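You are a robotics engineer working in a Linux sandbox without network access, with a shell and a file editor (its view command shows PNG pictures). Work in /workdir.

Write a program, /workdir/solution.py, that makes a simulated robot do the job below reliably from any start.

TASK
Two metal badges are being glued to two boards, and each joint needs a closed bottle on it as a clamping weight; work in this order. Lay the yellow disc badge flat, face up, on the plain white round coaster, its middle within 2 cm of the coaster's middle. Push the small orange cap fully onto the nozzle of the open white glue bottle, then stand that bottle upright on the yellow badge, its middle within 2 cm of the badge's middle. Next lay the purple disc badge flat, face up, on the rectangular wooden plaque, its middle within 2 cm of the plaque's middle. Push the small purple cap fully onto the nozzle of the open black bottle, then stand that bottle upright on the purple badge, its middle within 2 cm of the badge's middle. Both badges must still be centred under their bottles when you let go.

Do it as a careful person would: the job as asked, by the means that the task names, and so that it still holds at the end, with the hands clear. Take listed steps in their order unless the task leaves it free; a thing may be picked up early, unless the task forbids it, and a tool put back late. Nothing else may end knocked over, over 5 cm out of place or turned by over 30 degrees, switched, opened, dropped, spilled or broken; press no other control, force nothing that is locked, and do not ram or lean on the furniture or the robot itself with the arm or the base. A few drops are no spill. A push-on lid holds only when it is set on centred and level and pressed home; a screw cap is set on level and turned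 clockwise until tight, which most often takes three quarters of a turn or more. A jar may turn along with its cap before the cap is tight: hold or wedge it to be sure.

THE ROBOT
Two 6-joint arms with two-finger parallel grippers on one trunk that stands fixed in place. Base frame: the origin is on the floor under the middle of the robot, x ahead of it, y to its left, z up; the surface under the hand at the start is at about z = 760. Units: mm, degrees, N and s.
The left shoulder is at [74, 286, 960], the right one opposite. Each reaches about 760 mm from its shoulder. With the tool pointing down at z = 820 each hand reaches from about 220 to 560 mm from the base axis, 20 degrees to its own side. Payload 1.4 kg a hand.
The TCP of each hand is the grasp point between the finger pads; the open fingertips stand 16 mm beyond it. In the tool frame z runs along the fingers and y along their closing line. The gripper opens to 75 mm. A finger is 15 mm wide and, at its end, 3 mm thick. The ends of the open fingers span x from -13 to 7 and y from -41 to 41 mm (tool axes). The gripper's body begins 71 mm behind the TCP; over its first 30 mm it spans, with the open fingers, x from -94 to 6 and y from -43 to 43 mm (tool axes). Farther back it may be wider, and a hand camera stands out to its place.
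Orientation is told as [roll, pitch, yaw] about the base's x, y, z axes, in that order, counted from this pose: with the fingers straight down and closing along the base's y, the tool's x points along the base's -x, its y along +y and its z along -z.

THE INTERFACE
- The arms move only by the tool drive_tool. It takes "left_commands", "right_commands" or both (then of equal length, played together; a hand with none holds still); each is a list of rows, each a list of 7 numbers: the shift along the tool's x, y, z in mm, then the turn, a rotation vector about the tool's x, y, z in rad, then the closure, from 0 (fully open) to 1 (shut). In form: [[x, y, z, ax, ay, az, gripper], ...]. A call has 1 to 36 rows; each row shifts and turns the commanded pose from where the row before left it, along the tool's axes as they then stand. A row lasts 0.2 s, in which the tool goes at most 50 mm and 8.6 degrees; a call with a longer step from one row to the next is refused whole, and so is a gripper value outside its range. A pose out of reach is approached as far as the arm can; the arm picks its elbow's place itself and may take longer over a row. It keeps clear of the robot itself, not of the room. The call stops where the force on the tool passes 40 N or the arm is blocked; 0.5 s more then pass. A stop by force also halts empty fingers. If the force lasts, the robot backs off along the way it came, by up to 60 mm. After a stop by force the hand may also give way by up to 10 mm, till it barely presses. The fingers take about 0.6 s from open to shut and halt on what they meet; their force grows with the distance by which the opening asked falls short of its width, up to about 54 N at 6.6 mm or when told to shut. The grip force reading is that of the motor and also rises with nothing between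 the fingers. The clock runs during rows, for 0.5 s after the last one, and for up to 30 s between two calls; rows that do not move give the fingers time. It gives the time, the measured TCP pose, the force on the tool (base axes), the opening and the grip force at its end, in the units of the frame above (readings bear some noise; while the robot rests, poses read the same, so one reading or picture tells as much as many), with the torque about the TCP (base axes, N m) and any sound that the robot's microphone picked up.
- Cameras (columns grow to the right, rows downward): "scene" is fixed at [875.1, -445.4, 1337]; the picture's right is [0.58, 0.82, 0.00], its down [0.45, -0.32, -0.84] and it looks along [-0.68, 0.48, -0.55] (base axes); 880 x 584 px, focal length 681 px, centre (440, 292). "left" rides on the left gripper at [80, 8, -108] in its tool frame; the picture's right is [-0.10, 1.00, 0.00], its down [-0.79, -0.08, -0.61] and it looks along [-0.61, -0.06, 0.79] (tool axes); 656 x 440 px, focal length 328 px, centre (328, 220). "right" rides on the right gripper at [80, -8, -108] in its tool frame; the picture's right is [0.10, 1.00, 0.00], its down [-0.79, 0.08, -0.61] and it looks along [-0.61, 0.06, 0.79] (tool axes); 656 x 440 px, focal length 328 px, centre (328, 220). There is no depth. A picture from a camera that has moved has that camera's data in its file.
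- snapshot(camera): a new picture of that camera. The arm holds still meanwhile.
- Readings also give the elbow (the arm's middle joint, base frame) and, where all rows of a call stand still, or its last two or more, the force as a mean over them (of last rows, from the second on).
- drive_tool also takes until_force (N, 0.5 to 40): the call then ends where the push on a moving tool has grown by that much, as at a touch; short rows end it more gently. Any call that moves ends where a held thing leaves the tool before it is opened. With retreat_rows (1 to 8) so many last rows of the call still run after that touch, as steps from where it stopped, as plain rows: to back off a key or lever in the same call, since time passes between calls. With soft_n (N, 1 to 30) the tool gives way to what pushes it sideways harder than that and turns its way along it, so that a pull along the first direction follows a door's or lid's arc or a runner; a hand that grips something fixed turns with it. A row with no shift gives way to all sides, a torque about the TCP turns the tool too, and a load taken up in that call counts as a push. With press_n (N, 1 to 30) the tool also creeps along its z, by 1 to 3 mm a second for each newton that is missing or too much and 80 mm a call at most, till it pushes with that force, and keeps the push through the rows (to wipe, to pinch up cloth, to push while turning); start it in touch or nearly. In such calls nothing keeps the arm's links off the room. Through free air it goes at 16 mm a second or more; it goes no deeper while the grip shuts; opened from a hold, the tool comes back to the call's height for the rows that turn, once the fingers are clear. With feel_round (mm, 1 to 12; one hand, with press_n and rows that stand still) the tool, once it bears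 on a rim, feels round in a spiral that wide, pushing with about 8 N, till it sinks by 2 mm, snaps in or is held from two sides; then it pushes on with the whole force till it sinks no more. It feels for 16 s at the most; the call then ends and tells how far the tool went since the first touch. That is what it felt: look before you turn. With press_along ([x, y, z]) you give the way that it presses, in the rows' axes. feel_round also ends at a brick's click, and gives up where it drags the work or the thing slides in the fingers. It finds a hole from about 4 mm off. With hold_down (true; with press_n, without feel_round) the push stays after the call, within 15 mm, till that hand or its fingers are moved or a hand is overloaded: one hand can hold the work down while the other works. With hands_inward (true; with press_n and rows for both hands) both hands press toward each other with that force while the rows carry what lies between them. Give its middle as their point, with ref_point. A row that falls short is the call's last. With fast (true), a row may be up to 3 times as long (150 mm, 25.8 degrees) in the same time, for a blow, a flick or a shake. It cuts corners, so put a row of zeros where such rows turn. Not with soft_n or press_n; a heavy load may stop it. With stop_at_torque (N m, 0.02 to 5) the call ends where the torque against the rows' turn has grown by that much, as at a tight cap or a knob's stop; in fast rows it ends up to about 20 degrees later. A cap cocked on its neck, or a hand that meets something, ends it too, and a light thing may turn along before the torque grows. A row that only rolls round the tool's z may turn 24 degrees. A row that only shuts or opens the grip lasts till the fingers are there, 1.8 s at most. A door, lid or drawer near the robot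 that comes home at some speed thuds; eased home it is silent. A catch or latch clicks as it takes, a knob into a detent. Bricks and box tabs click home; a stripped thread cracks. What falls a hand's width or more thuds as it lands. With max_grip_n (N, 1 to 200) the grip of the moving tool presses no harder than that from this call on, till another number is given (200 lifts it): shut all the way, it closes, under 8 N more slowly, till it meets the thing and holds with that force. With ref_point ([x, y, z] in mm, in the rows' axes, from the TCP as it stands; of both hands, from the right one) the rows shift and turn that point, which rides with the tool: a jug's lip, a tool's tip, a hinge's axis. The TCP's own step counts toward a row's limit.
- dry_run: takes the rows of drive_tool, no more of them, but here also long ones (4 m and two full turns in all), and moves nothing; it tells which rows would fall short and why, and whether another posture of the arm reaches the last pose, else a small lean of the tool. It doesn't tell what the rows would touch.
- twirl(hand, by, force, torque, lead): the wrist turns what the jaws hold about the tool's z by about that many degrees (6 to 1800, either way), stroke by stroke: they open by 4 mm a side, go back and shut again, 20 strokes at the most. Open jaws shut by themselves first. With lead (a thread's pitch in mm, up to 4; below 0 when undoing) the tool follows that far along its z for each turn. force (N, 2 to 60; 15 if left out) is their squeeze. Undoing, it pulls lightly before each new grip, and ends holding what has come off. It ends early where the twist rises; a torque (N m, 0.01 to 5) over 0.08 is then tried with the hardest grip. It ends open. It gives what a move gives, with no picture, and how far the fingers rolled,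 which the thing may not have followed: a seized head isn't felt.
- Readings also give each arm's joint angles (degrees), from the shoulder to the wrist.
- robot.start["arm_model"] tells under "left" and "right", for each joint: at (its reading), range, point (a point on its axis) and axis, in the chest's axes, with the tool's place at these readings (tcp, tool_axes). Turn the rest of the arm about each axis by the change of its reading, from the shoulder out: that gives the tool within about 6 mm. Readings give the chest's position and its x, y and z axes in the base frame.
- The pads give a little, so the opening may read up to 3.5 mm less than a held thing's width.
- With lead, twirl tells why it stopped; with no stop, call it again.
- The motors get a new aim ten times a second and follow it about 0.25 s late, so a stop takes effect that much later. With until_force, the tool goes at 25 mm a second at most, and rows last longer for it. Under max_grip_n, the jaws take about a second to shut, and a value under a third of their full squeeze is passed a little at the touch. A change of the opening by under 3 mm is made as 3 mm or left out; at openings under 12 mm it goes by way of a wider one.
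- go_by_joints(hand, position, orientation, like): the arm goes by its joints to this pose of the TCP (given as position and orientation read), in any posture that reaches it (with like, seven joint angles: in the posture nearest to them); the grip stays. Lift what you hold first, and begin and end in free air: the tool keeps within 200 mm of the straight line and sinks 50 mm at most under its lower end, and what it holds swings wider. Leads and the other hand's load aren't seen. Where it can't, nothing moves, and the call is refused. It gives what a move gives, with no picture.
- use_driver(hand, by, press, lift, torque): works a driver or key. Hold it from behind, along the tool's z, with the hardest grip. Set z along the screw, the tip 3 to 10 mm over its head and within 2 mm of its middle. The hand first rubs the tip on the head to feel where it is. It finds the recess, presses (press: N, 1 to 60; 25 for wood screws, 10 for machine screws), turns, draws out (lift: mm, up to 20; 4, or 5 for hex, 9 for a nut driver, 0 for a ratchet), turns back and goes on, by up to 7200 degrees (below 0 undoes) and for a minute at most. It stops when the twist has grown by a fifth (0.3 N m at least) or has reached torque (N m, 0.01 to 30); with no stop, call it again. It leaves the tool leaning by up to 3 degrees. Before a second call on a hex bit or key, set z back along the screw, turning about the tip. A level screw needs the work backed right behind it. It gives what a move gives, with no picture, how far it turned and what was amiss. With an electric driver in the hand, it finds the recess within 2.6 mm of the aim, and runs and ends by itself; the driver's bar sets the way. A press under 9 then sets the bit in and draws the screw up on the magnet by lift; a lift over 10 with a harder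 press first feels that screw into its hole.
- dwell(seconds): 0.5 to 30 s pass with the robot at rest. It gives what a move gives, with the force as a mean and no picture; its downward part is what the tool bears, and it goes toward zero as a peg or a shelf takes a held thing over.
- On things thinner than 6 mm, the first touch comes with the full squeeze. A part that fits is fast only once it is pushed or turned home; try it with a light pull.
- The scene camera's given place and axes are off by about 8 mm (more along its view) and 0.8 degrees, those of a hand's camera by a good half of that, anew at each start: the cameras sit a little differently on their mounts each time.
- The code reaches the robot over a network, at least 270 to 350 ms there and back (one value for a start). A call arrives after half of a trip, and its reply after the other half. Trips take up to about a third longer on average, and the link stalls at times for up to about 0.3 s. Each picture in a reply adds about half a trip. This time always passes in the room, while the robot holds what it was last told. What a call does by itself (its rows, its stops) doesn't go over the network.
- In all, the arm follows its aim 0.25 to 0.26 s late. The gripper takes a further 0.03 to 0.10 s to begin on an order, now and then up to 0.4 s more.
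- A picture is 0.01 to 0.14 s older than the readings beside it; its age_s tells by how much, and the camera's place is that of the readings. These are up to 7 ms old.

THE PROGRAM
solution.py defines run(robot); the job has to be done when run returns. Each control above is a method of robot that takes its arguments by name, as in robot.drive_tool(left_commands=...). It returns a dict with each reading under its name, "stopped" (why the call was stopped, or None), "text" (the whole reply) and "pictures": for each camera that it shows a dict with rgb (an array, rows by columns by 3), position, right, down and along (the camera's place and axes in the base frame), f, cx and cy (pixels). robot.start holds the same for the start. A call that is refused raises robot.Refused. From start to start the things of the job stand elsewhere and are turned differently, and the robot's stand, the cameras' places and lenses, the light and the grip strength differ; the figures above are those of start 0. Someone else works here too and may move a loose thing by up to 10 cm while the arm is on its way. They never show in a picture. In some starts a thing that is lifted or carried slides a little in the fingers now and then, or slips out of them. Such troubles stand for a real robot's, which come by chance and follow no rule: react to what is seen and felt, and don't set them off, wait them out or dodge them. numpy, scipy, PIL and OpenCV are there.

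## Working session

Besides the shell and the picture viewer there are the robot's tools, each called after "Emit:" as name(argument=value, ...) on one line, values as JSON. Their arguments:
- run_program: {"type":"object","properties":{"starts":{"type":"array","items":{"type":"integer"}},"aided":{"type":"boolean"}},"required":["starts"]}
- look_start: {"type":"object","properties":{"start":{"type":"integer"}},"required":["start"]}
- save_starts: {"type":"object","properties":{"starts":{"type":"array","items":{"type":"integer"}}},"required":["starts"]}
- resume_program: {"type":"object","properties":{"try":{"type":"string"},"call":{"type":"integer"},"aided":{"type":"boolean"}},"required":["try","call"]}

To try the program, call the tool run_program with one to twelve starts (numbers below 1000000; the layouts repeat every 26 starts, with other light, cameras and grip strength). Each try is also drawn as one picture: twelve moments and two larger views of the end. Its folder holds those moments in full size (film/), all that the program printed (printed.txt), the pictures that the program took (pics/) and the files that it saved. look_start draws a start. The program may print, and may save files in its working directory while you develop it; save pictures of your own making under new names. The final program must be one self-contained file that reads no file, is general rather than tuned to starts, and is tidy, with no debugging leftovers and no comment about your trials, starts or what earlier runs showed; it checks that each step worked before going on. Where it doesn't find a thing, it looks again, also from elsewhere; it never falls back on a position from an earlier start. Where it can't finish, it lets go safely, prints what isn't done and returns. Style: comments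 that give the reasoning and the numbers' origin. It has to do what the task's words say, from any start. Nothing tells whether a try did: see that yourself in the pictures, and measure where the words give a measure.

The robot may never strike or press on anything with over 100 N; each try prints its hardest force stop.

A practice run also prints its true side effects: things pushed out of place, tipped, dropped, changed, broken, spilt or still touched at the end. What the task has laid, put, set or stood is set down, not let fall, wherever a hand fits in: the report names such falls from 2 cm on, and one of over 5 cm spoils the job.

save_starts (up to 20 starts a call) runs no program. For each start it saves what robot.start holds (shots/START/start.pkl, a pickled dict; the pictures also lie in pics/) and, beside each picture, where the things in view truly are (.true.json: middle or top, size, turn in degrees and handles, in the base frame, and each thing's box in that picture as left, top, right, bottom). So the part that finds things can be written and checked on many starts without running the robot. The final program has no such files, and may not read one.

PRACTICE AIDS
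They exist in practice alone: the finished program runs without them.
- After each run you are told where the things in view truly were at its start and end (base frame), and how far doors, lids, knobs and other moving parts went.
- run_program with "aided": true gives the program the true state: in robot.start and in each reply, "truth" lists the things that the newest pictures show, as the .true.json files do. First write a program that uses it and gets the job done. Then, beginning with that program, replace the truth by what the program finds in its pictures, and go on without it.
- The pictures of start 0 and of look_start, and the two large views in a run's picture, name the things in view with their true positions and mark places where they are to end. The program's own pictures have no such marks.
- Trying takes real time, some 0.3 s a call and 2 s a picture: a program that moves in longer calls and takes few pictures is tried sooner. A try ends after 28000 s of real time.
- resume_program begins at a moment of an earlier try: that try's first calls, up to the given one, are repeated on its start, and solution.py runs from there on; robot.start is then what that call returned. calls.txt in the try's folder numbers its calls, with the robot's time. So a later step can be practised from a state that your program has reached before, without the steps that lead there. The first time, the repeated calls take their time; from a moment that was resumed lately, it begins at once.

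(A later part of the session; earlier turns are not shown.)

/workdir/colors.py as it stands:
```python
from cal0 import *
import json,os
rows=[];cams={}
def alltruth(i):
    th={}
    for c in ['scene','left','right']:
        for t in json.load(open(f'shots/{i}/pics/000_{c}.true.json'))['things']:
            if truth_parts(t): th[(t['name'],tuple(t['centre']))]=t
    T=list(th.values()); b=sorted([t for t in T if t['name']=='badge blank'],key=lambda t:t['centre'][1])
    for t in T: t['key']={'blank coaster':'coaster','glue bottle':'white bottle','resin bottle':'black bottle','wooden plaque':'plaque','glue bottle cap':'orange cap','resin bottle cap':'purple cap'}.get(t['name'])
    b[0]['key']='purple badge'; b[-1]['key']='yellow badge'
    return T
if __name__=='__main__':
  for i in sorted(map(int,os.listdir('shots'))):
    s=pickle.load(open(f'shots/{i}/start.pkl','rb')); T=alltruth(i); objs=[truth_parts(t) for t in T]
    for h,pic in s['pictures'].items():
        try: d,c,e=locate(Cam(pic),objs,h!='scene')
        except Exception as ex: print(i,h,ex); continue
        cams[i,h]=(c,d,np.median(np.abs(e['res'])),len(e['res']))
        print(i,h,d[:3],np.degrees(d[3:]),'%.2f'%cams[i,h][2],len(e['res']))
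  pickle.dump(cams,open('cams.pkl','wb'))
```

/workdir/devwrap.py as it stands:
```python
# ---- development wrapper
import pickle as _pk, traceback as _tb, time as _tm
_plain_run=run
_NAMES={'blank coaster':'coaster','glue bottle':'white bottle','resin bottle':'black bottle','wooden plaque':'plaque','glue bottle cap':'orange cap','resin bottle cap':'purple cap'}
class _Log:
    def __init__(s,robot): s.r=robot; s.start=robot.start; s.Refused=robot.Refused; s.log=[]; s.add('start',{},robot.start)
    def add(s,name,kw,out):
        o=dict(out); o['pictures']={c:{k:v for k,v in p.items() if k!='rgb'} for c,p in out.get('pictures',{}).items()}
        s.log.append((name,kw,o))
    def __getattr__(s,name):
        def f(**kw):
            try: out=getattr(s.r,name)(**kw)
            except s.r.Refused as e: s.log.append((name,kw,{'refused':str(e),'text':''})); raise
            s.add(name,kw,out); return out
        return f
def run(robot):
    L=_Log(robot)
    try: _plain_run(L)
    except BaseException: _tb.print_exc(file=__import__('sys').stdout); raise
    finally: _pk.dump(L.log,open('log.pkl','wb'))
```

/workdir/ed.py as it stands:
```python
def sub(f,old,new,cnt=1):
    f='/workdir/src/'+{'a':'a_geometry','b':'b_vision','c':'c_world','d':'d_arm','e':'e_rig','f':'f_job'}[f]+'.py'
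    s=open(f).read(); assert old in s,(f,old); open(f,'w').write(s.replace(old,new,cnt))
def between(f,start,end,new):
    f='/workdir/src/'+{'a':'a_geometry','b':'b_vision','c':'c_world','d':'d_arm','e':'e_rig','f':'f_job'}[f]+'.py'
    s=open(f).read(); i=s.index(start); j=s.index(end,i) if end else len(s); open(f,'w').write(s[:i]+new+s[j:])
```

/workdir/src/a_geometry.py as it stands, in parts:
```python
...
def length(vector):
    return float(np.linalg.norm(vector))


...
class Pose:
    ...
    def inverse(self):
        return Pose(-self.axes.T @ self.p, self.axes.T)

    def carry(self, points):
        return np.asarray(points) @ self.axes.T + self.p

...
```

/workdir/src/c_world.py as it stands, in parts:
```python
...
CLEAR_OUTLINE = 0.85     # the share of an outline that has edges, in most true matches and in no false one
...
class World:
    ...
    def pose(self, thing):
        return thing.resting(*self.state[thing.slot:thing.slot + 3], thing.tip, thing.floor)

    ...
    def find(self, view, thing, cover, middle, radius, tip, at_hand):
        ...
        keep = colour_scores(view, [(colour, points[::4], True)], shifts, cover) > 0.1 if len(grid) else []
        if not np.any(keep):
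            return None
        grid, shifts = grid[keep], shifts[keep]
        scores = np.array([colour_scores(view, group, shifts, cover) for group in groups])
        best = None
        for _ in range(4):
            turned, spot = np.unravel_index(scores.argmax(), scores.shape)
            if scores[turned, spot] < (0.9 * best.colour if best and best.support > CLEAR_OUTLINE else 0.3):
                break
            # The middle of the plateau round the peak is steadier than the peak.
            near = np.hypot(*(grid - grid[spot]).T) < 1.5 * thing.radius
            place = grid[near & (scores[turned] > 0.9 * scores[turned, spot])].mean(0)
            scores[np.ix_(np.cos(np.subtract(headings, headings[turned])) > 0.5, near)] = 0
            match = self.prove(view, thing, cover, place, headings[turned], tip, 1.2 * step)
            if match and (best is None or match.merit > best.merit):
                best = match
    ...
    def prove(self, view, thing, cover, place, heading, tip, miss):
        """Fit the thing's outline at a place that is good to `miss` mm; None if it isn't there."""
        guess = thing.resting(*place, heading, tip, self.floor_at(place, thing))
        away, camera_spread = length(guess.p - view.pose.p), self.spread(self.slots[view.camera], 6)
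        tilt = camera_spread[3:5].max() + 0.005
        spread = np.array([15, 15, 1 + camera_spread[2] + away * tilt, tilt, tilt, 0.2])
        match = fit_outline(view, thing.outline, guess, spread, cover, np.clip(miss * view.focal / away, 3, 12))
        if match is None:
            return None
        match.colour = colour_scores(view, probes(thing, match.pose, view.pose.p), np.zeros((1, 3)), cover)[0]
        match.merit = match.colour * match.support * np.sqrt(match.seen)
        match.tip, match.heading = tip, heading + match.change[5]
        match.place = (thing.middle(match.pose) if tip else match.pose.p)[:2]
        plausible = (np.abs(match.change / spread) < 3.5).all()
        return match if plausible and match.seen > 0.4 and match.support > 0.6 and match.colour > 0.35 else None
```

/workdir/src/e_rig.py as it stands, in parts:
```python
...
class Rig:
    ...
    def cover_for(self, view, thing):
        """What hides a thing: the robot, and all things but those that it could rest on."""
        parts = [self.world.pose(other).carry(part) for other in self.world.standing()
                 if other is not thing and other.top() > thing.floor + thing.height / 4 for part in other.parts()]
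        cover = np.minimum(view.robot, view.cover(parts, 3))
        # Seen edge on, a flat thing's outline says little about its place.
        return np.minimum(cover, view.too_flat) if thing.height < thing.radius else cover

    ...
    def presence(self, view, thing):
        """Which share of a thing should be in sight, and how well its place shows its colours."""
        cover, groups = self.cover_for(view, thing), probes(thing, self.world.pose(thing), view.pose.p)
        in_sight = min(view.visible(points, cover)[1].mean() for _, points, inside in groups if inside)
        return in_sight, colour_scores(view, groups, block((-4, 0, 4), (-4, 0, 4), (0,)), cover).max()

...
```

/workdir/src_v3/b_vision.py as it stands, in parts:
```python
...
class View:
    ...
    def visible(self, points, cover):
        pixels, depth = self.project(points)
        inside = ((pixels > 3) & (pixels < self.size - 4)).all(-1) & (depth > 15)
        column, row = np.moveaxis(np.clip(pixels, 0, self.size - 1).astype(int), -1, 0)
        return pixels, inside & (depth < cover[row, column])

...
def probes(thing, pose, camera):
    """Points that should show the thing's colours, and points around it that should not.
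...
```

```bash
cd /workdir; cat > /tmp/e.py <<'E'
import sys; sys.path.insert(0,'/workdir')
from ed import *
sub('c','match.merit = match.colour * match.support * np.sqrt(match.seen)','match.merit = match.colour * match.support ** 2 * np.sqrt(match.seen)')
sub('c','''        plausible = (np.abs(match.change / spread) < 3.5).all()
        return match if plausible and match.seen > 0.4 and match.support > 0.6 and match.colour > 0.35 else None
''','''        plausible = (np.abs(match.change / spread) < 3.5).all() and match.seen > 0.4 and match.support > 0.6
        # Shadows and sheen spoil colours, so a clear outline needs less of them.
        return match if plausible and match.colour > (0.2 if match.support > CLEAR_OUTLINE else 0.35) else None
''')
sub('c','else 0.3):','else 0.25):')
sub('e','''        cover, groups = self.cover_for(view, thing), probes(thing, self.world.pose(thing), view.pose.p)
        in_sight = min(view.visible(points, cover)[1].mean() for _, points, inside in groups if inside)
''','''        cover, pose = self.cover_for(view, thing), self.world.pose(thing)
        groups, sight = probes(thing, pose, view.pose.p), pose.inverse().carry(view.pose.p)
        in_sight = min(view.visible(points, cover)[1].mean() for _, points, inside in groups if inside)
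        if thing.kind == "bottle" and length(sight[:2]) < 0.5 * length(sight):      # end on, it hides its own label
            in_sight = 0.0
''')
E
python3 /tmp/e.py; python3 t_ly2.py 20:19 132 134 139 169 170 177 2>&1 | grep "OK\|truth" | cut -c1-150; cat t_survey.py | head -30; time python3 t_survey.py 2>&1 | tail -15 | cut -c1-200
```

```text
132 scene black bottle truth [387.0, -212.0, 784.0] 90 seen False
    cand [43.  5.] h 15 ('sup 0.61 seen 1.00 col 0.40', array([42.6,  7.6]), array([-0.5,  3.1, -3. ,  0. , -0. , -0.4])) OK
134 scene black bottle truth [387.0, -212.0, 784.0] 90 seen False
    cand [-13.   5.] h 195 ('sup 0.95 seen 1.00 col 0.28', array([ 0.8, -0.2]), array([14. , -5.8, -0.7,  0. , -0. , -0.5])) OK
139 scene black bottle truth [387.0, -212.0, 784.0] 90 seen False
    cand [-13.   5.] h 195 ('sup 0.94 seen 1.00 col 0.28', array([ 0.6, -0.6]), array([13.8, -6.2, -1. , -0. , -0. , -0.5])) OK
169 right black bottle truth [387.0, -212.0, 784.0] 90 seen True
170 scene black bottle truth [387.0, -212.0, 784.0] 90 seen False
    cand [41.7  6.3] h 15 ('sup 0.62 seen 1.00 col 0.43', array([44.2, 11.1]), array([ 2.4,  5.1, -1.1,  0. , -0. , -0.3])) OK
    cand [-9. -7.] h 180 ('sup 0.94 seen 1.00 col 0.32', array([-1.1, -4.7]), array([ 5.6, 20.5, -4.1, -0. ,  0. , 14.1])) OK
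177 scene black bottle truth [387.0, -212.0, 784.0] 90 seen True
    cand [41.7  6.3] h 15 ('sup 0.62 seen 1.00 col 0.49', array([45.5, 14.1]), array([ 3.8,  7.9,  1. ,  0. , -0. , -0.1])) OK
from dev import *
exec(source())
from show import grid
from colors import alltruth
np.set_printoptions(precision=1,suppress=True,linewidth=190)
class Fake:
    def __init__(s,st): s.start=st
starts=list(map(int,sys.argv[1:])) or sorted(map(int,os.listdir('shots')))
for i in starts:
    s=pickle.load(open(f'shots/{i}/start.pkl','rb')); T={t['key']:np.array(t['centre'][:2]) for t in alltruth(i)}
    t0=time.time(); rig=Rig(Fake(s)); pass
    n=[]
    for c in ('scene','left','right'): n.append(len(rig.look(c,s['pictures'][c])))
    E={k:rig.world.place(t)-T[k] for k,t in rig.things.items() if t.known and k in T}
    m=np.median(list(E.values()),0)
    print(i,all(a.mount_found for a in rig.arms.values()),n,'off',m,'unknown',[k for k,t in rig.things.items() if not t.known],{k:(e-m).round(0).tolist() for k,e in E.items() if length(e-m)>3},'%.1fs'%(time.time()-t0))
31 True [8, 7, 7] off [1.9 4. ] unknown [] {} 1.2s
32 True [8, 6, 7] off [-1.1 -1.5] unknown [] {} 1.4s
33 True [8, 7, 7] off [-5.5 -5.3] unknown [] {} 1.5s
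34 True [7, 6, 7] off [-2.8 -1.6] unknown [] {} 1.4s
35 True [8, 7, 7] off [ 5.9 -2. ] unknown [] {} 1.7s
36 True [7, 8, 7] off [1.9 3. ] unknown [] {} 2.0s
37 True [8, 7, 1] off [-0.4  0.7] unknown [] {} 1.2s
38 True [7, 3, 4] off [4.1 4. ] unknown ['white bottle'] {} 1.1s
39 True [8, 7, 8] off [-1.7  4.3] unknown [] {} 2.1s
1000 True [7, 3, 4] off [-0.1  2.1] unknown ['white bottle'] {} 2.7s
5001 True [8, 7, 7] off [0.3 7. ] unknown [] {} 2.1s
77777 True [8, 8, 8] off [ 0.2 -1.8] unknown [] {} 2.3s
123456 True [8, 7, 7] off [ 0.2 -3.3] unknown [] {} 2.6s
400000 True [5, 7, 8] off [-2. -1.] unknown [] {} 2.9s
999999 True [8, 3, 8] off [ 0.8 -3.1] unknown [] {} 2.8s
real	1m15.589s
user	1m1.070s
sys	0m1.843s
```

```bash
cd /workdir; python3 replay.py 20:20 2>&1 | sed -n '/TOPPLING/,/Bringing/p' | grep -v "seek/" | cut -c1-220 | head -70
```

```text
TOPPLING white bottle
 61 l t108 n8  tcp [381.6 251.4 872.9] went [ 2.   0.  -0.7] F [ 0.4 -0.1 -0.1] w 75.0 heard: thud
Setback: toppled.
 62 l t110 n5 recover/move tcp [381.  251.3 911. ] miss [-0.6 -0.1 -1.8] [0.1 0.3 0. ] F [ 0.2 -1.1 -2.7] w 75.0
 63 LOOK left recover err [-10.7   2.8  -0.5  -0.1   3.    0.4] wbe[-9.6  0.8] pcp[-12.2   2.3] ybe[-11.5   1.8] cr[-11.9   1.5] pe[-13.6   2.1] 
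 64 LOOK scene recover err [-5.  -5.4 -3.6 -0.5 -0.5 -0.5] wbe[-9.5  1.3] bbe[-14.    2.7] pcp[-12.4   2.5] ybe[-11.7   1.8] pbe[-13.5   2.9] cr[-12.    1.9] pe[-13.8   2.2] 
Setting the white bottle right.
 65 l t115 n9 set_right/take/travel/move tcp [405.9 234.5 849.6] miss [-0.1 -0.8  1.5] [ 0.1  0.2 -0.3] F [ 2.6 -0.2 -0.4] w 75.0
 66 LOOK left set_right/take/see/glance err [-10.7   4.2 -10.5   0.1   3.5  -0.1] wbe[-9.4  0.9] ybe[-12.3   1.8] cr[-12.1   1.5] 
 67 l t118 n6 set_right/take/move tcp [436.6 230.4 787.3] miss [ 1.   0.3 -0.7] [ 0.1 -0.   0. ] F [-3.6  0.5  1.2] w 75.0
 68 LOOK left set_right/take/glance err [-11.4   4.7 -10.3   0.2   3.4  -0. ]  
 69 l t120 n1 set_right/take/relax tcp [436.9 230.5 787.9] went [0.4 0.2 0. ] F [ 2.  -0.7 -2.8] w 75.0
 70 l t124 n3 set_right/take/shut tcp [435.7 231.1 787.3] went [-1.2  0.6 -0.6] F [-0.8 -0.1 -0.6] w 47.4
 71 l t126 n6 set_right/take/move tcp [434.6 231.1 807.9] miss [-1.1 -0.  -1.4] [ 0.2  0.5 -0. ] F [ 0.8 -0.4 -5.5] w 47.4
 72 LOOK left set_right/take err [-12.2   3.3 -10.6   0.2   3.7  -0.2] ybe[-12.3   1.9] cr[-12.1   1.5]  HELD err [-12.9   2.2  -0.5] tilt true 91 est 91.5 NOFIT
 73 l t141 n25 set_right/put_aside/<genexpr>/set_down/travel/move tcp [442.7 224.3 826.2] miss [ 0.7  0.3 -0.6] [ 0.2 -0.2 -0.3] F [-2.5  2.1 -2.5] w 47.4
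 74 LOOK left set_right/put_aside/<genexpr>/set_down err [-13.    6.4  -3.5   0.5   3.5   0.4]   HELD err [-10.1  41.1  -8.2] tilt true 99 est 101.4 NOFIT
 75 l t144 n9 set_right/put_aside/<genexpr>/set_down/lower/move tcp [437.5 187.  824.9] miss [-1.1 -0.2 -0.9] [-0.1  0.1 -0.1] F [-4.1  4.1 -3.1] w 47.4
 76 l t146 n2 set_right/put_aside/<genexpr>/set_down/lower/move tcp [438.3 187.5 819. ] miss [-0.3  0.2 -0.7] [ 0.1  0.4 -0. ] F [-4.1  2.6 -1.2] w 47.4
 77 l t147 n2 set_right/put_aside/<genexpr>/set_down/lower/move tcp [439.6 186.6 815.6] miss [ 1.  -0.6  0.8] [-0.1 -0.2  0. ] F [0.5 0.4 0.8] w 47.4
 78 l t148 n2 set_right/put_aside/<genexpr>/set_down/lower/move tcp [438.8 187.6 809.3] miss [ 0.2  0.4 -0.4] [0.1 0.3 0.1] F [-1.5  1.4  0. ] w 47.4
 79 l t150 n1 set_right/put_aside/<genexpr>/set_down/lower/move tcp [439.2 186.8 806.2] miss [ 0.6 -0.4  0.5] [0.1 0.2 0.1] F [ 0.5  0.8 -1.5] w 47.4
 80 l t151 n2 set_right/put_aside/<genexpr>/set_down/lower/move tcp [440.5 187.4 804.6] miss [1.9 0.2 0.8] [-0.1 -0.2  0.1] F [ 5.6 -2.6 -3. ] w 47.4
 81 l t152 n2 set_right/put_aside/<genexpr>/set_down/lower/move tcp [439.3 186.3 802. ] miss [ 0.7 -1.   0.2] [-0.  -0.2  0.1] F [-3.4  2.1 -0.4] w 47.4
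 82 l t154 n1 set_right/put_aside/<genexpr>/set_down/lower/move tcp [439.1 187.6 799.3] miss [ 0.5  0.4 -0.4] [0.1 0.1 0.2] F [ 1.6 -0.9 -1.1] w 47.4
 83 l t155 n2 set_right/put_aside/<genexpr>/set_down/lower/move tcp [439.9 186.4 799. ] miss [ 1.2 -0.9  1.2] [-0.  -0.1  0. ] F [ 0.4 -0.9 -2.5] w 47.4
Setback: the left hand meets nothing where it should.
 84 l t157 n5 recover/move tcp [439.3 187.4 812.3] miss [-0.6  1.  -1.7] [0.2 0.3 0.2] F [ 0.6 -0.5 -4.2] w 47.4
 85 LOOK left recover err [-10.6   5.9  -2.4   0.8   3.1   0.5] ybe[-12.8   1.8](0.61)  HELD err [-8.5 44.3 -6.1] tilt true 98 est 101.1 NOFIT
 86 LOOK scene recover err [-5.3 -5.6 -3.3 -0.5 -0.5 -0.5] bbe[-14.8   2.2] pcp[-13.2   2.1] ybe[-12.6   1.5] pbe[-14.3   2.4] cr[-12.7   1.5](0.83) pe[-14.6   1.8] 
 88 l t180 n44 put_aside/<genexpr>/set_down/travel/move tcp [404.6 277.5 812.4] miss [ 0.3 -1.1  1.2] [-0.3  0.   0.1] F [-4.1 -1.9 -0.6] w 47.4
 89 LOOK left put_aside/<genexpr>/set_down err [-12.6  -0.7  -0.9  -1.1   3.1   0.5]   HELD err [-16.4 -40.8  -0.7] tilt true 86 est 90.9 NOFIT
 90 l t182 n2 put_aside/<genexpr>/set_down/lower/move tcp [404.2 278.6 806.4] miss [ 0.2 -0.   1.3] [0.3 0.3 0.3] F [-3.9 -2.1 -0.7] w 47.4
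 91 l t184 n2 put_aside/<genexpr>/set_down/lower/move tcp [404.4 279.2 800.5] miss [0.4 0.6 1.4] [0.3 0.  0. ] F [-0.3 -0.4 -0.2] w 47.4
 92 l t185 n2 put_aside/<genexpr>/set_down/lower/move tcp [404.1 278.6 795. ] miss [ 0.  -0.   0.9] [ 0.3 -0.1 -0. ] F [ 0.  -0.3  0.3] w 47.4
 93 l t186 n1 put_aside/<genexpr>/set_down/lower/move tcp [403.  278.7 791.5] miss [-1.   0.1  2.4] [0.2 0.4 0.1] F [-4.1 -1.3  0.3] w 47.4
 94 l t187 n2 put_aside/<genexpr>/set_down/lower/move tcp [403.6 278.8 791. ] miss [-0.4  0.2  5.9] [0.2 0.2 0. ] F [-2.5 -2.6  3.5] w 47.4
 95 l t189 n2 put_aside/<genexpr>/set_down/relax tcp [403.5 279.7 791.3] went [-0.1  0.9  0.3] F [ 1.7 -0.2 -1.4] w 47.4
 96 l t190 n1 put_aside/<genexpr>/set_down/open tcp [403.4 279.5 791.2] went [-0.1 -0.2 -0.1] F [-1.  -0.5 -0.1] w 75.0
 97 l t192 n6 put_aside/<genexpr>/set_down/move tcp [405.5 309.5 851. ] miss [ 1.2  0.  -0.2] [-0.1 -0.   0.3] F [-0.8 -1.8 -1.2] w 75.0
 98 LOOK left put_aside/<genexpr>/set_down err [-12.   -5.5  -0.3  -1.4   2.2   0.4] wbe[-13.8  -3.3] bbe[-16.    3.4] pcp[-13.6   2.9] ybe[-13.8   3.1](0.68) 
Setting the white bottle right.
 99 l t210 n3 set_right/take/travel/move tcp [399.7 306.8 848. ] miss [ 1.5  0.2 -0.1] [-0.2  0.1 -0.2] F [3.7 2.  0. ] w 75.0
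100 LOOK left set_right/take/see/glance err [-10.8  -2.4  -0.9  -1.3   2.7   0.5] wbe[-12.7  -1.3] bbe[-15.6   2.7] pcp[-13.4   2.1] ybe[-13.2   3.1] cr[-13.5   1.5] 
101 l t212 n5 set_right/take/move tcp [400.9 278.8 789.5] miss [2.4 0.1 1.4] [ 0.4 -0.1 -0.2] F [-2.   0.3  1.9] w 75.0
102 LOOK left set_right/take/glance err [-11.2  -0.6  -0.4  -0.9   2.9   0.5] wbe[-13.4  -1.7] 
103 l t215 n6 set_right/take/settle/move tcp [398.3 279.  788.9] miss [0.5 0.7 0.8] [ 0.4 -0.4 -0.2] F [0.9 0.  1.9] w 75.0
104 l t217 n2 set_right/take/relax tcp [397.3 279.  789.8] went [-1.  -0.   0.9] F [-2.4 -0.8 -0.1] w 75.0
105 l t220 n3 set_right/take/shut tcp [398.2 279.3 790. ] went [0.9 0.4 0.2] F [-1.6 -0.4  0.2] w 47.3
106 l t221 n5 set_right/take/move tcp [398.8 278.9 810.3] miss [ 0.6 -0.4 -1.7] [ 0.1  0.2 -0.1] F [ 0.3  0.  -4.1] w 47.3
107 LOOK left set_right/take err [-11.3  -0.5  -0.5  -0.9   2.9   0.5] bbe[-15.6   2.7]  HELD err [-14.  -30.3  -0.4] tilt true 90 est 92.9 NOFIT
108 l t239 n5 set_right/put_aside/<genexpr>/set_down/travel/move tcp [399.4 269.2 814.8] miss [ 1.   0.  -0.5] [ 0.4 -0.  -0.1] F [-1.3  0.  -1.6] w 47.3
109 LOOK left set_right/put_aside/<genexpr>/set_down err [-11.1  -0.4  -0.4  -0.9   2.9   0.5]   HELD err [-15.1 -47.1  -1.9] tilt true 88 est 93.1 NOFIT
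110 l t242 n5 set_right/put_aside/<genexpr>/set_down/lower/move tcp [398.1 286.7 807.1] miss [-0.9  0.3 -0.4] [ 0.3 -0.2 -0. ] F [-3.  -1.  -0.6] w 47.3
111 l t243 n2 set_right/put_aside/<genexpr>/set_down/lower/move tcp [398.  286.2 800.6] miss [-0.9 -0.2 -0.9] [ 0.2 -0.1 -0. ] F [ 0.8  0.1 -0.3] w 47.3
112 l t245 n2 set_right/put_aside/<genexpr>/set_down/lower/move tcp [397.7 286.6 795.9] miss [-1.3  0.1 -0.6] [0.1 0.1 0. ] F [ 2.1 -1.1 -1.4] w 47.3
113 l t246 n2 set_right/put_aside/<genexpr>/set_down/lower/move tcp [398.1 285.6 795.3] miss [-0.8 -0.8  3.8] [0.1 0.  0.1] F [1.3 2.6 3.2] w 47.3
114 l t247 n1 set_right/put_aside/<genexpr>/set_down/lower/move tcp [398.  286.4 793.5] miss [-0.9 -0.1  6.1] [-0.   0.   0.1] F [-1.4 -1.5  3.7] w 47.3
115 l t249 n2 set_right/put_aside/<genexpr>/set_down/relax tcp [397.7 286.3 794.4] went [-0.3 -0.1  0.9] F [-0.4  0.4 -1.4] w 47.3
116 l t250 n1 set_right/put_aside/<genexpr>/set_down/open tcp [397.7 286.6 794.2] went [-0.   0.3 -0.2] F [-0.9 -0.6 -0.4] w 75.0
117 l t252 n6 set_right/put_aside/<genexpr>/set_down/move tcp [399.5 316.1 854.7] miss [ 1.1 -0.4  0.5] [-0.4  0.1  0.3] F [-0.8 -0.6 -1.6] w 75.0
118 LOOK left set_right/put_aside/<genexpr>/set_down err [-10.9  -5.    0.   -1.5   2.3   0.3] wbe[-13.6  -3.4] bbe[-16.3   3.1] pcp[-13.8   2.2] ybe[-14.    4.1](0.85) 
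Setting the white bottle right.
119 l t273 n3 set_right/take/travel/move tcp [398.6 312.4 848.5] miss [ 0.6 -1.1  0.4] [-0.2  0.1 -0.3] F [ 3.2  2.1 -0.6] w 75.0
120 LOOK left set_right/take/see/glance err [-10.8  -2.4  -0.9  -1.4   2.8   0.5] wbe[-13.   -2.1] bbe[-16.1   2.7] pcp[-13.9   1.7] ybe[-13.7   4.2] cr[-14.    1.3] 
121 l t276 n6 set_right/take/move tcp [397.1 285.6 788.2] miss [-1.   0.7  0.2] [ 0.5 -0.  -0.1] F [-0.6  0.9  1.9] w 75.0
122 LOOK left set_right/take/glance err [-12.4  -1.3  -0.1  -0.9   2.9   0.4] wbe[-14.5  15.7] 
Setback: the white bottle has been moved.
123 l t279 n5 recover/move tcp [397.1 285.8 830.8] miss [1.  0.3 1.1] [-0.  -0.1  0. ] F [ 0.2  0.2 -2.8] w 75.0
124 LOOK left recover err [-11.2  -1.8  -1.1  -1.1   2.6   0.4] wbe[-13.1  -3.5] bbe[-16.4   2.8] pcp[-13.9   1.5] ybe[-14.2   4.8](0.81) 
```

```bash
cd /workdir; ls; wc -l src/*.py; cat build.py
```

```text
build.py
cal0.py
cal1.py
cal2.py
cal3.py
cal4.py
cams.pkl
colors.py
colors2.py
dev.py
devwrap.py
dump.py
e1.py
e2.py
e3.py
e4.py
ed.py
exp_base.py
fing.pkl
fing.py
held1.pkl
inject.py
kin.py
lags.npy
mont.py
pics
replay.py
runs
shapecal.py
shots
show.py
solution.py
src
src_v1
src_v2
src_v3
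start0
t_close.py
t_dq.py
t_dry.py
t_events.py
t_f2.py
t_fallen.py
t_fric.py
t_held.py
t_held_collect.py
t_heldview.py
t_hollow.py
t_lag.py
t_lag2.py
t_lag3.py
t_ly2.py
t_lying.py
t_moved.py
t_outlook.py
t_ov.py
t_pics.py
t_plaque.py
t_prof.py
t_rack.py
t_reach.py
t_rings.py
t_slide.py
t_stiff.py
t_survey.py
t_travel.py
tipdrop.py
vis0.py
  267 src/a_geometry.py
  238 src/b_vision.py
  223 src/c_world.py
  244 src/d_arm.py
  269 src/e_rig.py
  514 src/f_job.py
 1755 total
from dev import *
s=source()
if 'final' not in sys.argv: s+='\n\n'+open('devwrap.py').read()
open('solution.py','w').write(s); print(len(s.splitlines()),'lines')
```

```bash
cd /workdir; cat src/f_job.py
```

```text
# -------------------------------------------------------------------- the job

# How each kind of thing is taken.
#   leans:   of the tool, in degrees, the best first.  A badge needs the flat of the fingertips;
#            a cap is pushed most safely with the wrist right above it (10 degrees); over a
#            bottle, the gripper's body needs 30 degrees to clear the cap.  What has fallen is taken
#            with the most lean that keeps the camera off the table, to be tipped up the farthest.
#   height:  of the fingertips over what the thing rests on; on a cap they must clear the collar.
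#   ahead:   how far the thing's middle is ahead of the fingertips' corner, mid-pad.
#   opening: of the fingers, on the way in and out.   force: of the grip.
#   hover:   how far back and up the hand takes its close look.
#   play:    how far the thing may slide before it is better put down and taken anew.
Grip = namedtuple("Grip", "leans height ahead opening force hover play")
GRIPS = {
    "badge": Grip((15, 22, 30, 38), 0.0, 3.5, 70, 20, (10, 45), 12),
    "cap": Grip((13, 17, 22, 28, 35), 7.0, 4.5, 45, 40, (10, 50), 5),
    "bottle": Grip((30, 38, 46), 70.0, 6.0, 75, 25, (65, 25), 12),
    "fallen cap": Grip((40, 34, 22, 10), 0.0, 1.0, 32, 30, (25, 40), 12),
    "fallen bottle": Grip((40, 34, 22, 10), 12.0, 2.0, 75, 30, (30, 60), 20),
}
# badge, board, cap, bottle, in the task's order
JOINTS = (("yellow badge", "coaster", "orange cap", "white bottle"),
          ("purple badge", "plaque", "purple cap", "black bottle"))
CENTRED = 12.0                          # the task allows 20 mm; the rest is left for the error of measuring
PUSHES = (8, 12, 15, 18, 22, 26, 30, 34)    # N; push fits take 6 to 30, and the arm stops at 40
BOTH_HANDS_REACH = np.array([340.0, 0.0])
MOST_STEPS = 30                         # the job itself has six


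def grip_for(thing, tip):
    return GRIPS[("fallen " if abs(tip) > LYING / 2 else "") + thing.kind]


def upright_tips(thing):
    """How far a thing may be left tipped and still settle on its foot: well under half of
    what topples it, which is 23 degrees for a bottle and 30 for a cap."""
    return np.radians({"bottle": (0, -8, 8), "cap": (0, -6, 6, -12, 12), "badge": (0, -10, 10, -25, 25)}[thing.kind])


def in_hand_pose(thing, lean, tip=0.0):
    """Where a thing is meant to be in the fingers, in tool axes."""
    grip, axes = grip_for(thing, tip), tool_axes(0, np.radians(lean))
    return Pose([-grip.ahead, 0, grip.height] - axes @ FINGERTIP, axes).inverse() * thing.resting(0, 0, 0, tip, 0)


def holding(thing, in_hand, spot, heading, tip=0.0):
    """The tool's pose at which a thing in the fingers rests on a point."""
    return thing.resting(spot[0], spot[1], heading, tip, spot[2]) * in_hand.inverse()


def top_heading(heading, tip):
    """Where a thing's top points when the hand faces `heading`, or the other way round."""
    return heading + np.pi * (tip < 0)


def hovering(grip, pose):
    back, up = grip.hover
    forward = np.cross(pose.axes[:, 1], UP)
    return pose.moved(up * UP - back * forward * np.sign(forward @ pose.axes[:, 2]))


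class Job(Rig):

    # ---- planning

    def spot_of(self, thing):
        return np.r_[self.world.place(thing), thing.floor]

    def top_of(self, thing):
        """Where the foot of what is put on a thing belongs; on a bottle, the cap's."""
        return self.spot_of(thing) + UP * (COLLAR_Z if thing.kind == "bottle" else thing.height)

    def stack(self, thing):
        """A thing and those it rests on."""
        return [thing] + [other for other in self.world.standing() if other is not thing
                          and other.top() <= thing.floor and self.world.distance(other, self.world.place(thing)) < 0]

    def plan_end(self, arm, thing, in_hand, spot, spared, tip=0.0, heading=None, suits=None):
        """(cost, heading) for taking a thing at a point or putting it there, or None.

        `suits` tells whether the thing may be left there with its top at some heading."""
        grip = grip_for(thing, tip)
        load = arm.load_parts() if in_hand is thing.in_hand else []
        points = surface_points(gripper_parts(grip.opening) + CAMERA_AND_WRIST + load)

        def cost_of(heading):
            pose = holding(thing, in_hand, spot, heading, tip)
            cost = self.rate(arm, [hovering(grip, pose), pose], points, spared + [thing])
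            return cost if cost is None or suits is None or suits(thing, spot, top_heading(heading, tip)) else None

        if heading is None:
            return self.best_heading(arm, spot, cost_of)
        cost = cost_of(heading)
        return None if cost is None else (cost, heading)

    def can_be_stood_up(self, thing, spot, heading):
        """Whether a hand could take a thing that lay there so that it can be tipped onto its foot."""
        in_hand = in_hand_pose(thing, grip_for(thing, LYING).leans[0], -LYING)
        return any(self.plan_end(arm, thing, in_hand, spot, [], -LYING, heading + np.pi) for arm in self.arms.values())

    def plan(self, thing, spot, spared, without=()):
        """(arm, pose in hand, heading) for taking a thing so that it can be put on a point, or None."""
        plans, below = [], self.stack(thing)[1:]
        for arm in self.arms.values():
            for rank, lean in enumerate(GRIPS[thing.kind].leans):
                if plans and 4 * rank > min(plan[0] for plan in plans):
                    break
                in_hand = in_hand_pose(thing, lean)
                take = self.plan_end(arm, thing, in_hand, self.spot_of(thing), [*below, *without])
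                put = take and self.plan_end(arm, thing, in_hand, spot, [*spared, *without])
                if put:
                    plans.append((take[0] + put[0] + 4 * rank, arm, in_hand, take[1]))
        return min(plans, key=lambda plan: plan[0])[1:] if plans else None

    def plan_fallen(self, thing, without=()):
        """(arm, pose in hand, heading, tip) for taking a thing that has fallen, or None.

        The hand can tip by 80 degrees, from leaning forward to leaning back,
        so it is best taken with much lean and with its top behind."""
        plans, lying, spot = [], thing.tip == LYING, self.spot_of(thing)
        for arm, tip in product(self.arms.values(), (-LYING, LYING) if lying else (thing.tip,)):
            grip = grip_for(thing, tip)
            for rank, lean in enumerate(grip.leans):
                in_hand = in_hand_pose(thing, lean, tip)
                heading = top_heading(self.world.heading(thing), tip) if lying else None
                way = self.plan_end(arm, thing, in_hand, spot, [*self.stack(thing)[1:], *without], tip, heading)
                if way and (without or self.route(arm, hovering(grip, holding(thing, in_hand, spot, way[1], tip)))):
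                    plans.append((way[0] + 10 * rank + 30 * (tip > 0), arm, in_hand, None if lying else way[1], tip))
        return min(plans, key=lambda plan: plan[0])[1:] if plans else None

    def free_spots(self, thing, near):
        """Points on bare table with room for a thing and the fingers, the nearest first."""
        # The table's edges aren't known, but it does reach round all places where things have stood.
        places = [self.world.place(other) for other in self.world.standing()]
        places += [other.taken_from for other in self.things.values() if other.taken_from is not None]
        low, high = np.min(places, 0) - 40, np.max(places, 0) + 40
        offsets = block(np.arange(-280, 281, 40), np.arange(-280, 281, 40), (0,))
        disc = np.vstack([lathe((radius, 0))[::4] for radius in (10, thing.radius + 25)])

        def bare(view, spot):
            pixels, seen = view.visible(spot + disc, view.robot)
            return seen.mean() > 0.7 and sample(view.classes["wood"], pixels[seen]).mean() > 0.85

        for spot in np.r_[near, TABLE_Z] + offsets[np.linalg.norm(offsets, axis=1).argsort(kind="stable")]:
            if ((low < spot[:2]).all() and (spot[:2] < high).all()
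                    and all(self.world.distance(other, spot) > thing.radius + 25
                            for other in self.world.obstacles() if other is not thing)
                    and (np.array_equal(spot[:2], thing.taken_from) or any(bare(view, spot) for view in self.views.values()))):
                yield spot

    # ---- single actions

    def unmoved(self, thing, before):
        if not thing.known:
            raise Setback(f"the {thing.name} is not where it was")
        if length(self.world.place(thing) - before) > 15:
            raise Setback(f"the {thing.name} has been moved")

    def give_up_place(self, thing, why):
        """Perhaps something else was taken for a thing; it is to be sought elsewhere first."""
        thing.ruled_out.append(self.world.place(thing))
        self.world.lose(thing, self.world.place(thing))
        raise Setback(f"the {thing.name} {why}")

    def glance(self, arm, thing):
        """Look at a thing that the hand is working on; it may be hidden, but must not have changed."""
        before, tip = self.world.place(thing), thing.tip
        self.world.doubt(thing.slot, [1.5, 1.5])      # so that this picture outweighs those from afar
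        found = thing in self.look(arm.hand)
        self.unmoved(thing, before)
        if thing.tip != tip:
            raise Setback(f"the {thing.name} has {'fallen over' if thing.tip else 'not fallen after all'}")
        if found and thing.kind == "cap" and wrong_way_round(self.views[arm.hand], self.world.pose(thing)):
            self.world.reverse(thing)
            raise Setback(f"the {thing.name} is the other way round")
        return found

    def see(self, arm, thing):
        """Look closely at a thing that the hand is about to work on; it has to show."""
        if self.glance(arm, thing) or self.glance(arm, thing):
            return
        # Where its outline has failed to show in other tries too, its colour at the known place has to do.
        if self.setbacks < 2 or self.presence(self.views[arm.hand], thing)[1] < 0.4:
            self.give_up_place(thing, "does not show where it should be")

    def check_hold(self, arm):
        if arm.held.slide > grip_for(arm.held, arm.held.tip).play:
            raise Setback(f"the {arm.held.name} has slid in the fingers")

    def take(self, arm, thing, in_hand, heading, tip=0.0):
        """Grip a thing and lift it a little.

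        A lying one sets the heading itself; its top is ahead, or behind if `tip` is below 0."""
        grip = grip_for(thing, tip)

        def pose(up=0.0):
            along = top_heading(self.world.heading(thing), tip) if heading is None else heading
            return holding(thing, in_hand, self.spot_of(thing) + up * UP, along, tip)

        for other in self.arms.values():
            if other is not arm:
                self.park(other)
        arm.open(grip.opening)
        self.travel(arm, hovering(grip, pose()))
        self.see(arm, thing)
        arm.settle(hovering(grip, pose()), 7.0)
        thing.touched = True
        above = 0.0 if grip.height else 4.0      # fingertips that go right down feel their way
        arm.move(pose(above))
        self.glance(arm, thing)
        arm.settle(pose(above), 2.0 if thing.kind == "cap" else 3.0)
        if above:
            self.lower(arm, pose())
        arm.relax()
        arm.shut(grip.force)
        if not -4.5 < arm.opening - 2 * thing.radius < 2.5:
            raise Setback(f"the fingers missed the {thing.name}")
        # The pads centre the thing and square it up; the rest stays as it was seen.
        seen = arm.tool.inverse() * self.world.pose(thing)
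        axes = tool_axes(0, np.arctan2(-seen.axes[0, 2], -seen.axes[2, 2])).T
        thing.gripped = thing.in_hand = Pose(thing.middle(seen) * [1, 0, 1] - axes[:, 2] * thing.height / 2, axes)
        thing.taken_from, thing.slide = self.world.place(thing), 0.0
        arm.held, thing.holder = thing, arm
        arm.move(arm.tool.moved(22 * UP), pace=12)
        self.look(arm.hand)

    def lower(self, arm, pose, early=()):
        """Go down by `early` heights to a pose and on, 2 mm at a time, until something holds the hand up."""
        for up in (*early, -2, -4, -6, -8, -10):
            arm.move(pose.moved(up * UP), pace=SLOW, touching=True)
            # In free air the hand mostly rests within 2 mm of its aim, and always within 4.5.
            if arm.tool.p[2] - pose.p[2] - up > (2 if up < 0 else 4.5):
                return
        raise Setback(f"the {arm.hand} hand meets nothing where it should")

    def set_down(self, arm, spot, tip, target=None, suits=None):
        """Put what a hand holds on a thing or else on a point of the table, let go and draw back."""
        thing = arm.held
        way = self.plan_end(arm, thing, thing.in_hand, spot, self.stack(target) if target else [], tip, suits=suits)
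        if way is None:
            return False

        def pose(up=0.0):
            point = self.top_of(target) if target else spot
            pose = holding(thing, thing.in_hand, point, way[1], tip)
            # After a slide the fingertips may stand out below the thing.
            lowest = pose.carry(np.vstack(gripper_parts(arm.opening)))[:, 2].min()
            return pose.moved((up + max(0, point[2] - lowest - 1)) * UP)

        if target:
            # A bottle hides the badge below it, so that is looked at from the side the hand comes from.
            side = pose().axes[:, 1] * np.sign(pose().axes[:, 1] @ (arm.tool.p - pose().p))
            self.travel(arm, pose(25).moved((50 * side - 12 * level(way[1])) * (thing.kind == "bottle")))
            self.see(arm, target)
            place = self.world.place(target)
            if length((arm.tool.p - pose().p)[:2]) > 8:
                self.travel(arm, pose(22))
                self.look(arm.hand)
                self.unmoved(target, place)
            arm.move(pose(7))
            self.look(arm.hand)
            self.unmoved(target, place)
            arm.settle(pose(7), 3.5)
            self.lower(arm, pose())
        elif self.route(arm, pose(25)):
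            self.travel(arm, pose(25))
            self.look(arm.hand)
            self.lower(arm, pose(), early=(18, 12, 7, 2))
        else:
            return False
        arm.relax()
        lying = abs(tip) > LYING / 2
        self.world.put(arm.unload(), thing.middle(arm.tool * thing.in_hand)[:2], top_heading(way[1], tip),
                       LYING * lying, spread=8)
        grip = grip_for(thing, tip)
        # Beside a badge the fingertips all but touch the board, and opening wide would drag it along.
        arm.open(arm.opening + 8 if thing.kind == "badge" else grip.opening)
        arm.move(hovering(grip, arm.tool))
        self.look(arm.hand)
        return True

    def put_aside(self, arm, near=None):
        """Put what a hand holds on bare table, if possible where it came from and on its foot."""
        thing = arm.held
        places = (thing.taken_from if near is None else near, BOTH_HANDS_REACH)
        spots = [spot for place in places for spot in islice(self.free_spots(thing, place), 16)]
        lying = np.radians([-90, 90, -100, 100, -80, 80])
        for tips, suits in ((upright_tips(thing), None), (lying, self.can_be_stood_up), (lying, None)):
            if any(self.set_down(arm, spot, tip, suits=suits) for spot, tip in product(spots, tips)):
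                return
        raise Setback(f"there is no free spot for the {thing.name}")

    def push_on(self, arm, bottle):
        """Thread the held cap over the nozzle, then push harder and harder until it is heard to snap home."""
        cap = arm.held
        way = self.plan_end(arm, cap, cap.in_hand, self.top_of(bottle), [bottle])
        if way is None:
            return False

        def pose(up=0.0):
            return holding(cap, cap.in_hand, self.top_of(bottle) + up * UP, way[1])

        nozzle = NOZZLE_Z - COLLAR_Z
        self.travel(arm, pose(nozzle + 22))
        self.see(arm, bottle)
        self.check_hold(arm)
        bottle.touched = True
        arm.move(pose(nozzle + 7))
        self.see(arm, bottle)
        self.check_hold(arm)
        arm.settle(pose(nozzle + 7), 1.8)      # the nozzle's tip has 3.5 mm of play in the cap's mouth
        arm.heard = ""
        for up in (nozzle - 3, nozzle - 9, 6, 0):
            arm.move(pose(up), pace=SLOW, touching=True)
            if arm.tool.p[2] - pose(up).p[2] > 5 and "snap" not in arm.heard:
                arm.move(pose(nozzle + 15))
                raise Setback(f"the {cap.name} has caught on the nozzle")
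        self.look(arm.hand)
        seat = arm.reach(pose(), arm.angles)
        for force in PUSHES:
            snapped = "snap" in arm.heard       # one push more follows the snap, to bed the cap on the collar
            arm.press(seat, cap.in_hand.p, force)
            if snapped:
                break
        arm.press(seat, cap.in_hand.p, 0)
        if "snap" not in arm.heard and self.pulls_off(arm, bottle):
            arm.move(pose(nozzle + 15), pace=SLOW)
            raise Setback(f"the {cap.name} did not snap home")
        arm.relax()
        arm.unload()
        cap.bottle, bottle.cap = bottle, cap
        arm.open(GRIPS["cap"].opening)
        arm.move(hovering(GRIPS["cap"], arm.tool))
        self.see(arm, bottle)
        return True

    def pulls_off(self, arm, bottle):
        """Whether the held cap comes away when it is lifted a little.  If the bottle comes along, it is put back."""
        seat, standing = arm.tool, self.world.pose(bottle)
        arm.move(seat.moved(20 * UP), pace=SLOW)      # the bottle's weight takes up to 8 mm off this
        view, spread = self.take_view(arm.hand), np.array([1.5] * 3 + [0.02] * 3)
        fits = [fit_outline(view, bottle.close_outline, pose, spread, view.robot, 4.0)
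                for pose in (standing, arm.tool * seat.inverse() * standing)]
        stayed, risen = (fit.support if fit else 0 for fit in fits)
        if stayed > risen:
            return True
        self.lower(arm, seat, early=(4,))
        return False

    def bring(self, thing, target):
        """Take a thing, unless it is in a hand already, and put it on its target."""
        print(f"Bringing the {thing.name} to the {target.name}.")
        if not thing.holder:
            planner = partial(self.plan, thing, self.top_of(target), self.stack(target))
            plan = planner()
            if plan is None:
                return self.make_room(planner, thing, target) or self.move_aside(thing, BOTH_HANDS_REACH)
            self.take(plan[0], thing, *plan[1:])
            self.check_hold(plan[0])
        arm = thing.holder
        self.look("scene")
        self.unmoved(target, self.world.place(target))
        if thing.kind == "cap":
            done = self.push_on(arm, target)
        else:
            done = any(self.set_down(arm, self.top_of(target), tip, target) for tip in upright_tips(thing))
        if not done:
            self.put_aside(arm, BOTH_HANDS_REACH)

    def move_aside(self, thing, near, shunned=()):
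        print(f"Moving the {thing.name} aside.")
        # The hand sticks out by about 100 mm all round.
        spots = (spot for spot in self.free_spots(thing, near)
                 if all(length(spot[:2] - self.world.place(other)) > 140 for other in shunned if other is not thing))
        for spot in islice(spots, 8):
            plan = self.plan(thing, spot, [])
            if plan:
                self.take(plan[0], thing, *plan[1:])
                return self.put_aside(plan[0], spot[:2])
        self.give_up_place(thing, "is where no hand can take it")

    def make_room(self, planner, *things):
        """Move a bottle away from these things if it is all that spoils a plan; tells whether there was one."""
        for bottle in self.world.standing():
            if (bottle.kind == "bottle" and bottle is not things[0] and bottle.floor == TABLE_Z and not bottle.tip
                    and planner(without=[bottle])):
                self.move_aside(bottle, self.world.place(bottle), things)
                return True
        return False

    def set_right(self, thing):
        """Take a thing that has fallen, and stand it on its foot or else lay it down turned for that."""
        print(f"Setting the {thing.name} right.")
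        plan = self.plan_fallen(thing)
        if plan:
            self.take(plan[0], thing, *plan[1:])
            self.put_aside(plan[0])
        elif not self.make_room(partial(self.plan_fallen, thing), thing):
            self.give_up_place(thing, "lies where no hand can take it")

    # ---- the order of work

    def rests_on(self, thing, base):
        return (thing.known and base.known and thing.loose() and not thing.tip
                and length(self.world.place(thing) - self.world.place(base)) < CENTRED)

    def undone(self):
        """The steps that are not done as things now stand, in order, as (thing, target)."""
        steps = []
        for names in JOINTS:
            badge, board, cap, bottle = (self.things[name] for name in names)
            steps += [(badge, board)] * (not self.rests_on(badge, board))
            steps += [(cap, bottle)] * (cap.bottle is None)
            steps += [(bottle, badge)] * (not self.rests_on(bottle, badge))
        return steps

    def step(self, thing, target):
        """Do one of the job's steps, or first what stands in its way."""
        # Both bottles have to be known at all times, or a hand might run into one.
        lost = [other for other in self.things.values()
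                if other.loose() and not other.known and (other in (thing, target) or other.kind == "bottle")]
        on_top = [other for other in self.world.standing()
                  if other is not thing and {thing, target} & set(self.stack(other)[1:])]
        fallen = [other for other in (thing, target) if other.loose() and other.tip]
        for arm in self.arms.values():
            if arm.held and (lost or on_top or fallen or arm.held is not thing
                             or thing.slide > grip_for(thing, thing.tip).play):
                return self.put_aside(arm)
            if arm.held and self.setbacks % 3 == 2:      # a new grip may do better
                return self.put_aside(arm, BOTH_HANDS_REACH)
        if lost:
            self.seek(lost)
        elif fallen or on_top:
            other = max(fallen + on_top, key=Thing.top)
            self.set_right(other) if other.tip else self.move_aside(other, self.world.place(other))
        else:
            self.bring(thing, target)

    def seek(self, lost):
        """Look round for lost things; failing that, where they were ruled out, under the bottles, and farther off."""
        for thing in self.look_round(lost):
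            if thing.last_seen is None or thing.stray == ANYWHERE:
                raise LookupError(f"the {thing.name} is nowhere to be seen")
            covers = [other for other in self.world.standing()
                      if (thing.kind, other.kind) == ("badge", "bottle") and other.floor > TABLE_Z
                      and self.world.distance(other, thing.last_seen) < MOVED_AT_MOST]
            if thing.ruled_out:
                thing.ruled_out = []
            elif covers:
                return self.move_aside(covers[0], self.world.place(covers[0]))
            else:
                thing.stray = ANYWHERE

    def recover(self):
        """After a setback: open empty hands, get them clear of the work and look again."""
        for arm in self.arms.values():
            if arm.tool.p[2] < TABLE_Z + 220:
                if not arm.held:
                    arm.open(FULL_OPENING)
                    arm.move(arm.tool.moved(40 * UP))
                elif self.gaps(arm.tool, surface_points(arm.hand_parts()), self.world.obstacles()).min() < 15:
                    arm.move(arm.tool.moved(15 * UP))
                self.look(arm.hand)
        self.look("scene")

    def checked(self):
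        """With the hands clear, see once more that the boards and the bottles are where they belong."""
        shown = [self.things[name] for names in JOINTS for name in names[1::2]]
        for thing in self.look_round(shown):
            self.world.lose(thing, self.world.place(thing))
        return not self.undone()

    def work(self):
        for camera in ("scene",) + HANDS:
            self.look(camera, self.robot.start["pictures"][camera])
        trouble = False
        for _ in range(MOST_STEPS):
            try:
                if trouble:
                    trouble = False
                    self.recover()
                due = self.undone()
                if due:
                    self.step(*due[0])
                    if len(self.undone()) < len(due):
                        self.setbacks = 0
                elif self.checked():
                    return
            except Setback as why:
                print(f"Setback: {why}.")
                trouble, self.setbacks = True, self.setbacks + 1

    def wind_down(self):
        """Set down what is still held, take the hands clear and say how the job stands."""
        for arm in self.arms.values():
            for action in (self.put_aside, self.put_aside, self.park, self.park):
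                try:
                    if bool(arm.held) == (action == self.put_aside):
                        action(arm)
                except Setback as why:
                    print(f"Setback: {why}.")
        for thing, target in self.undone():
            print(f"Not done: the {thing.name} is not on the {target.name}.")
        if not self.undone():
            print("Done: both badges are centred on their boards, each under its closed bottle.")


def run(robot):
    job = Job(robot)
    try:
        job.work()
    except Exception as why:      # whatever ends the work, the hands still have to be emptied and taken clear
        print(f"Giving up: {why}.")
    job.wind_down()
```

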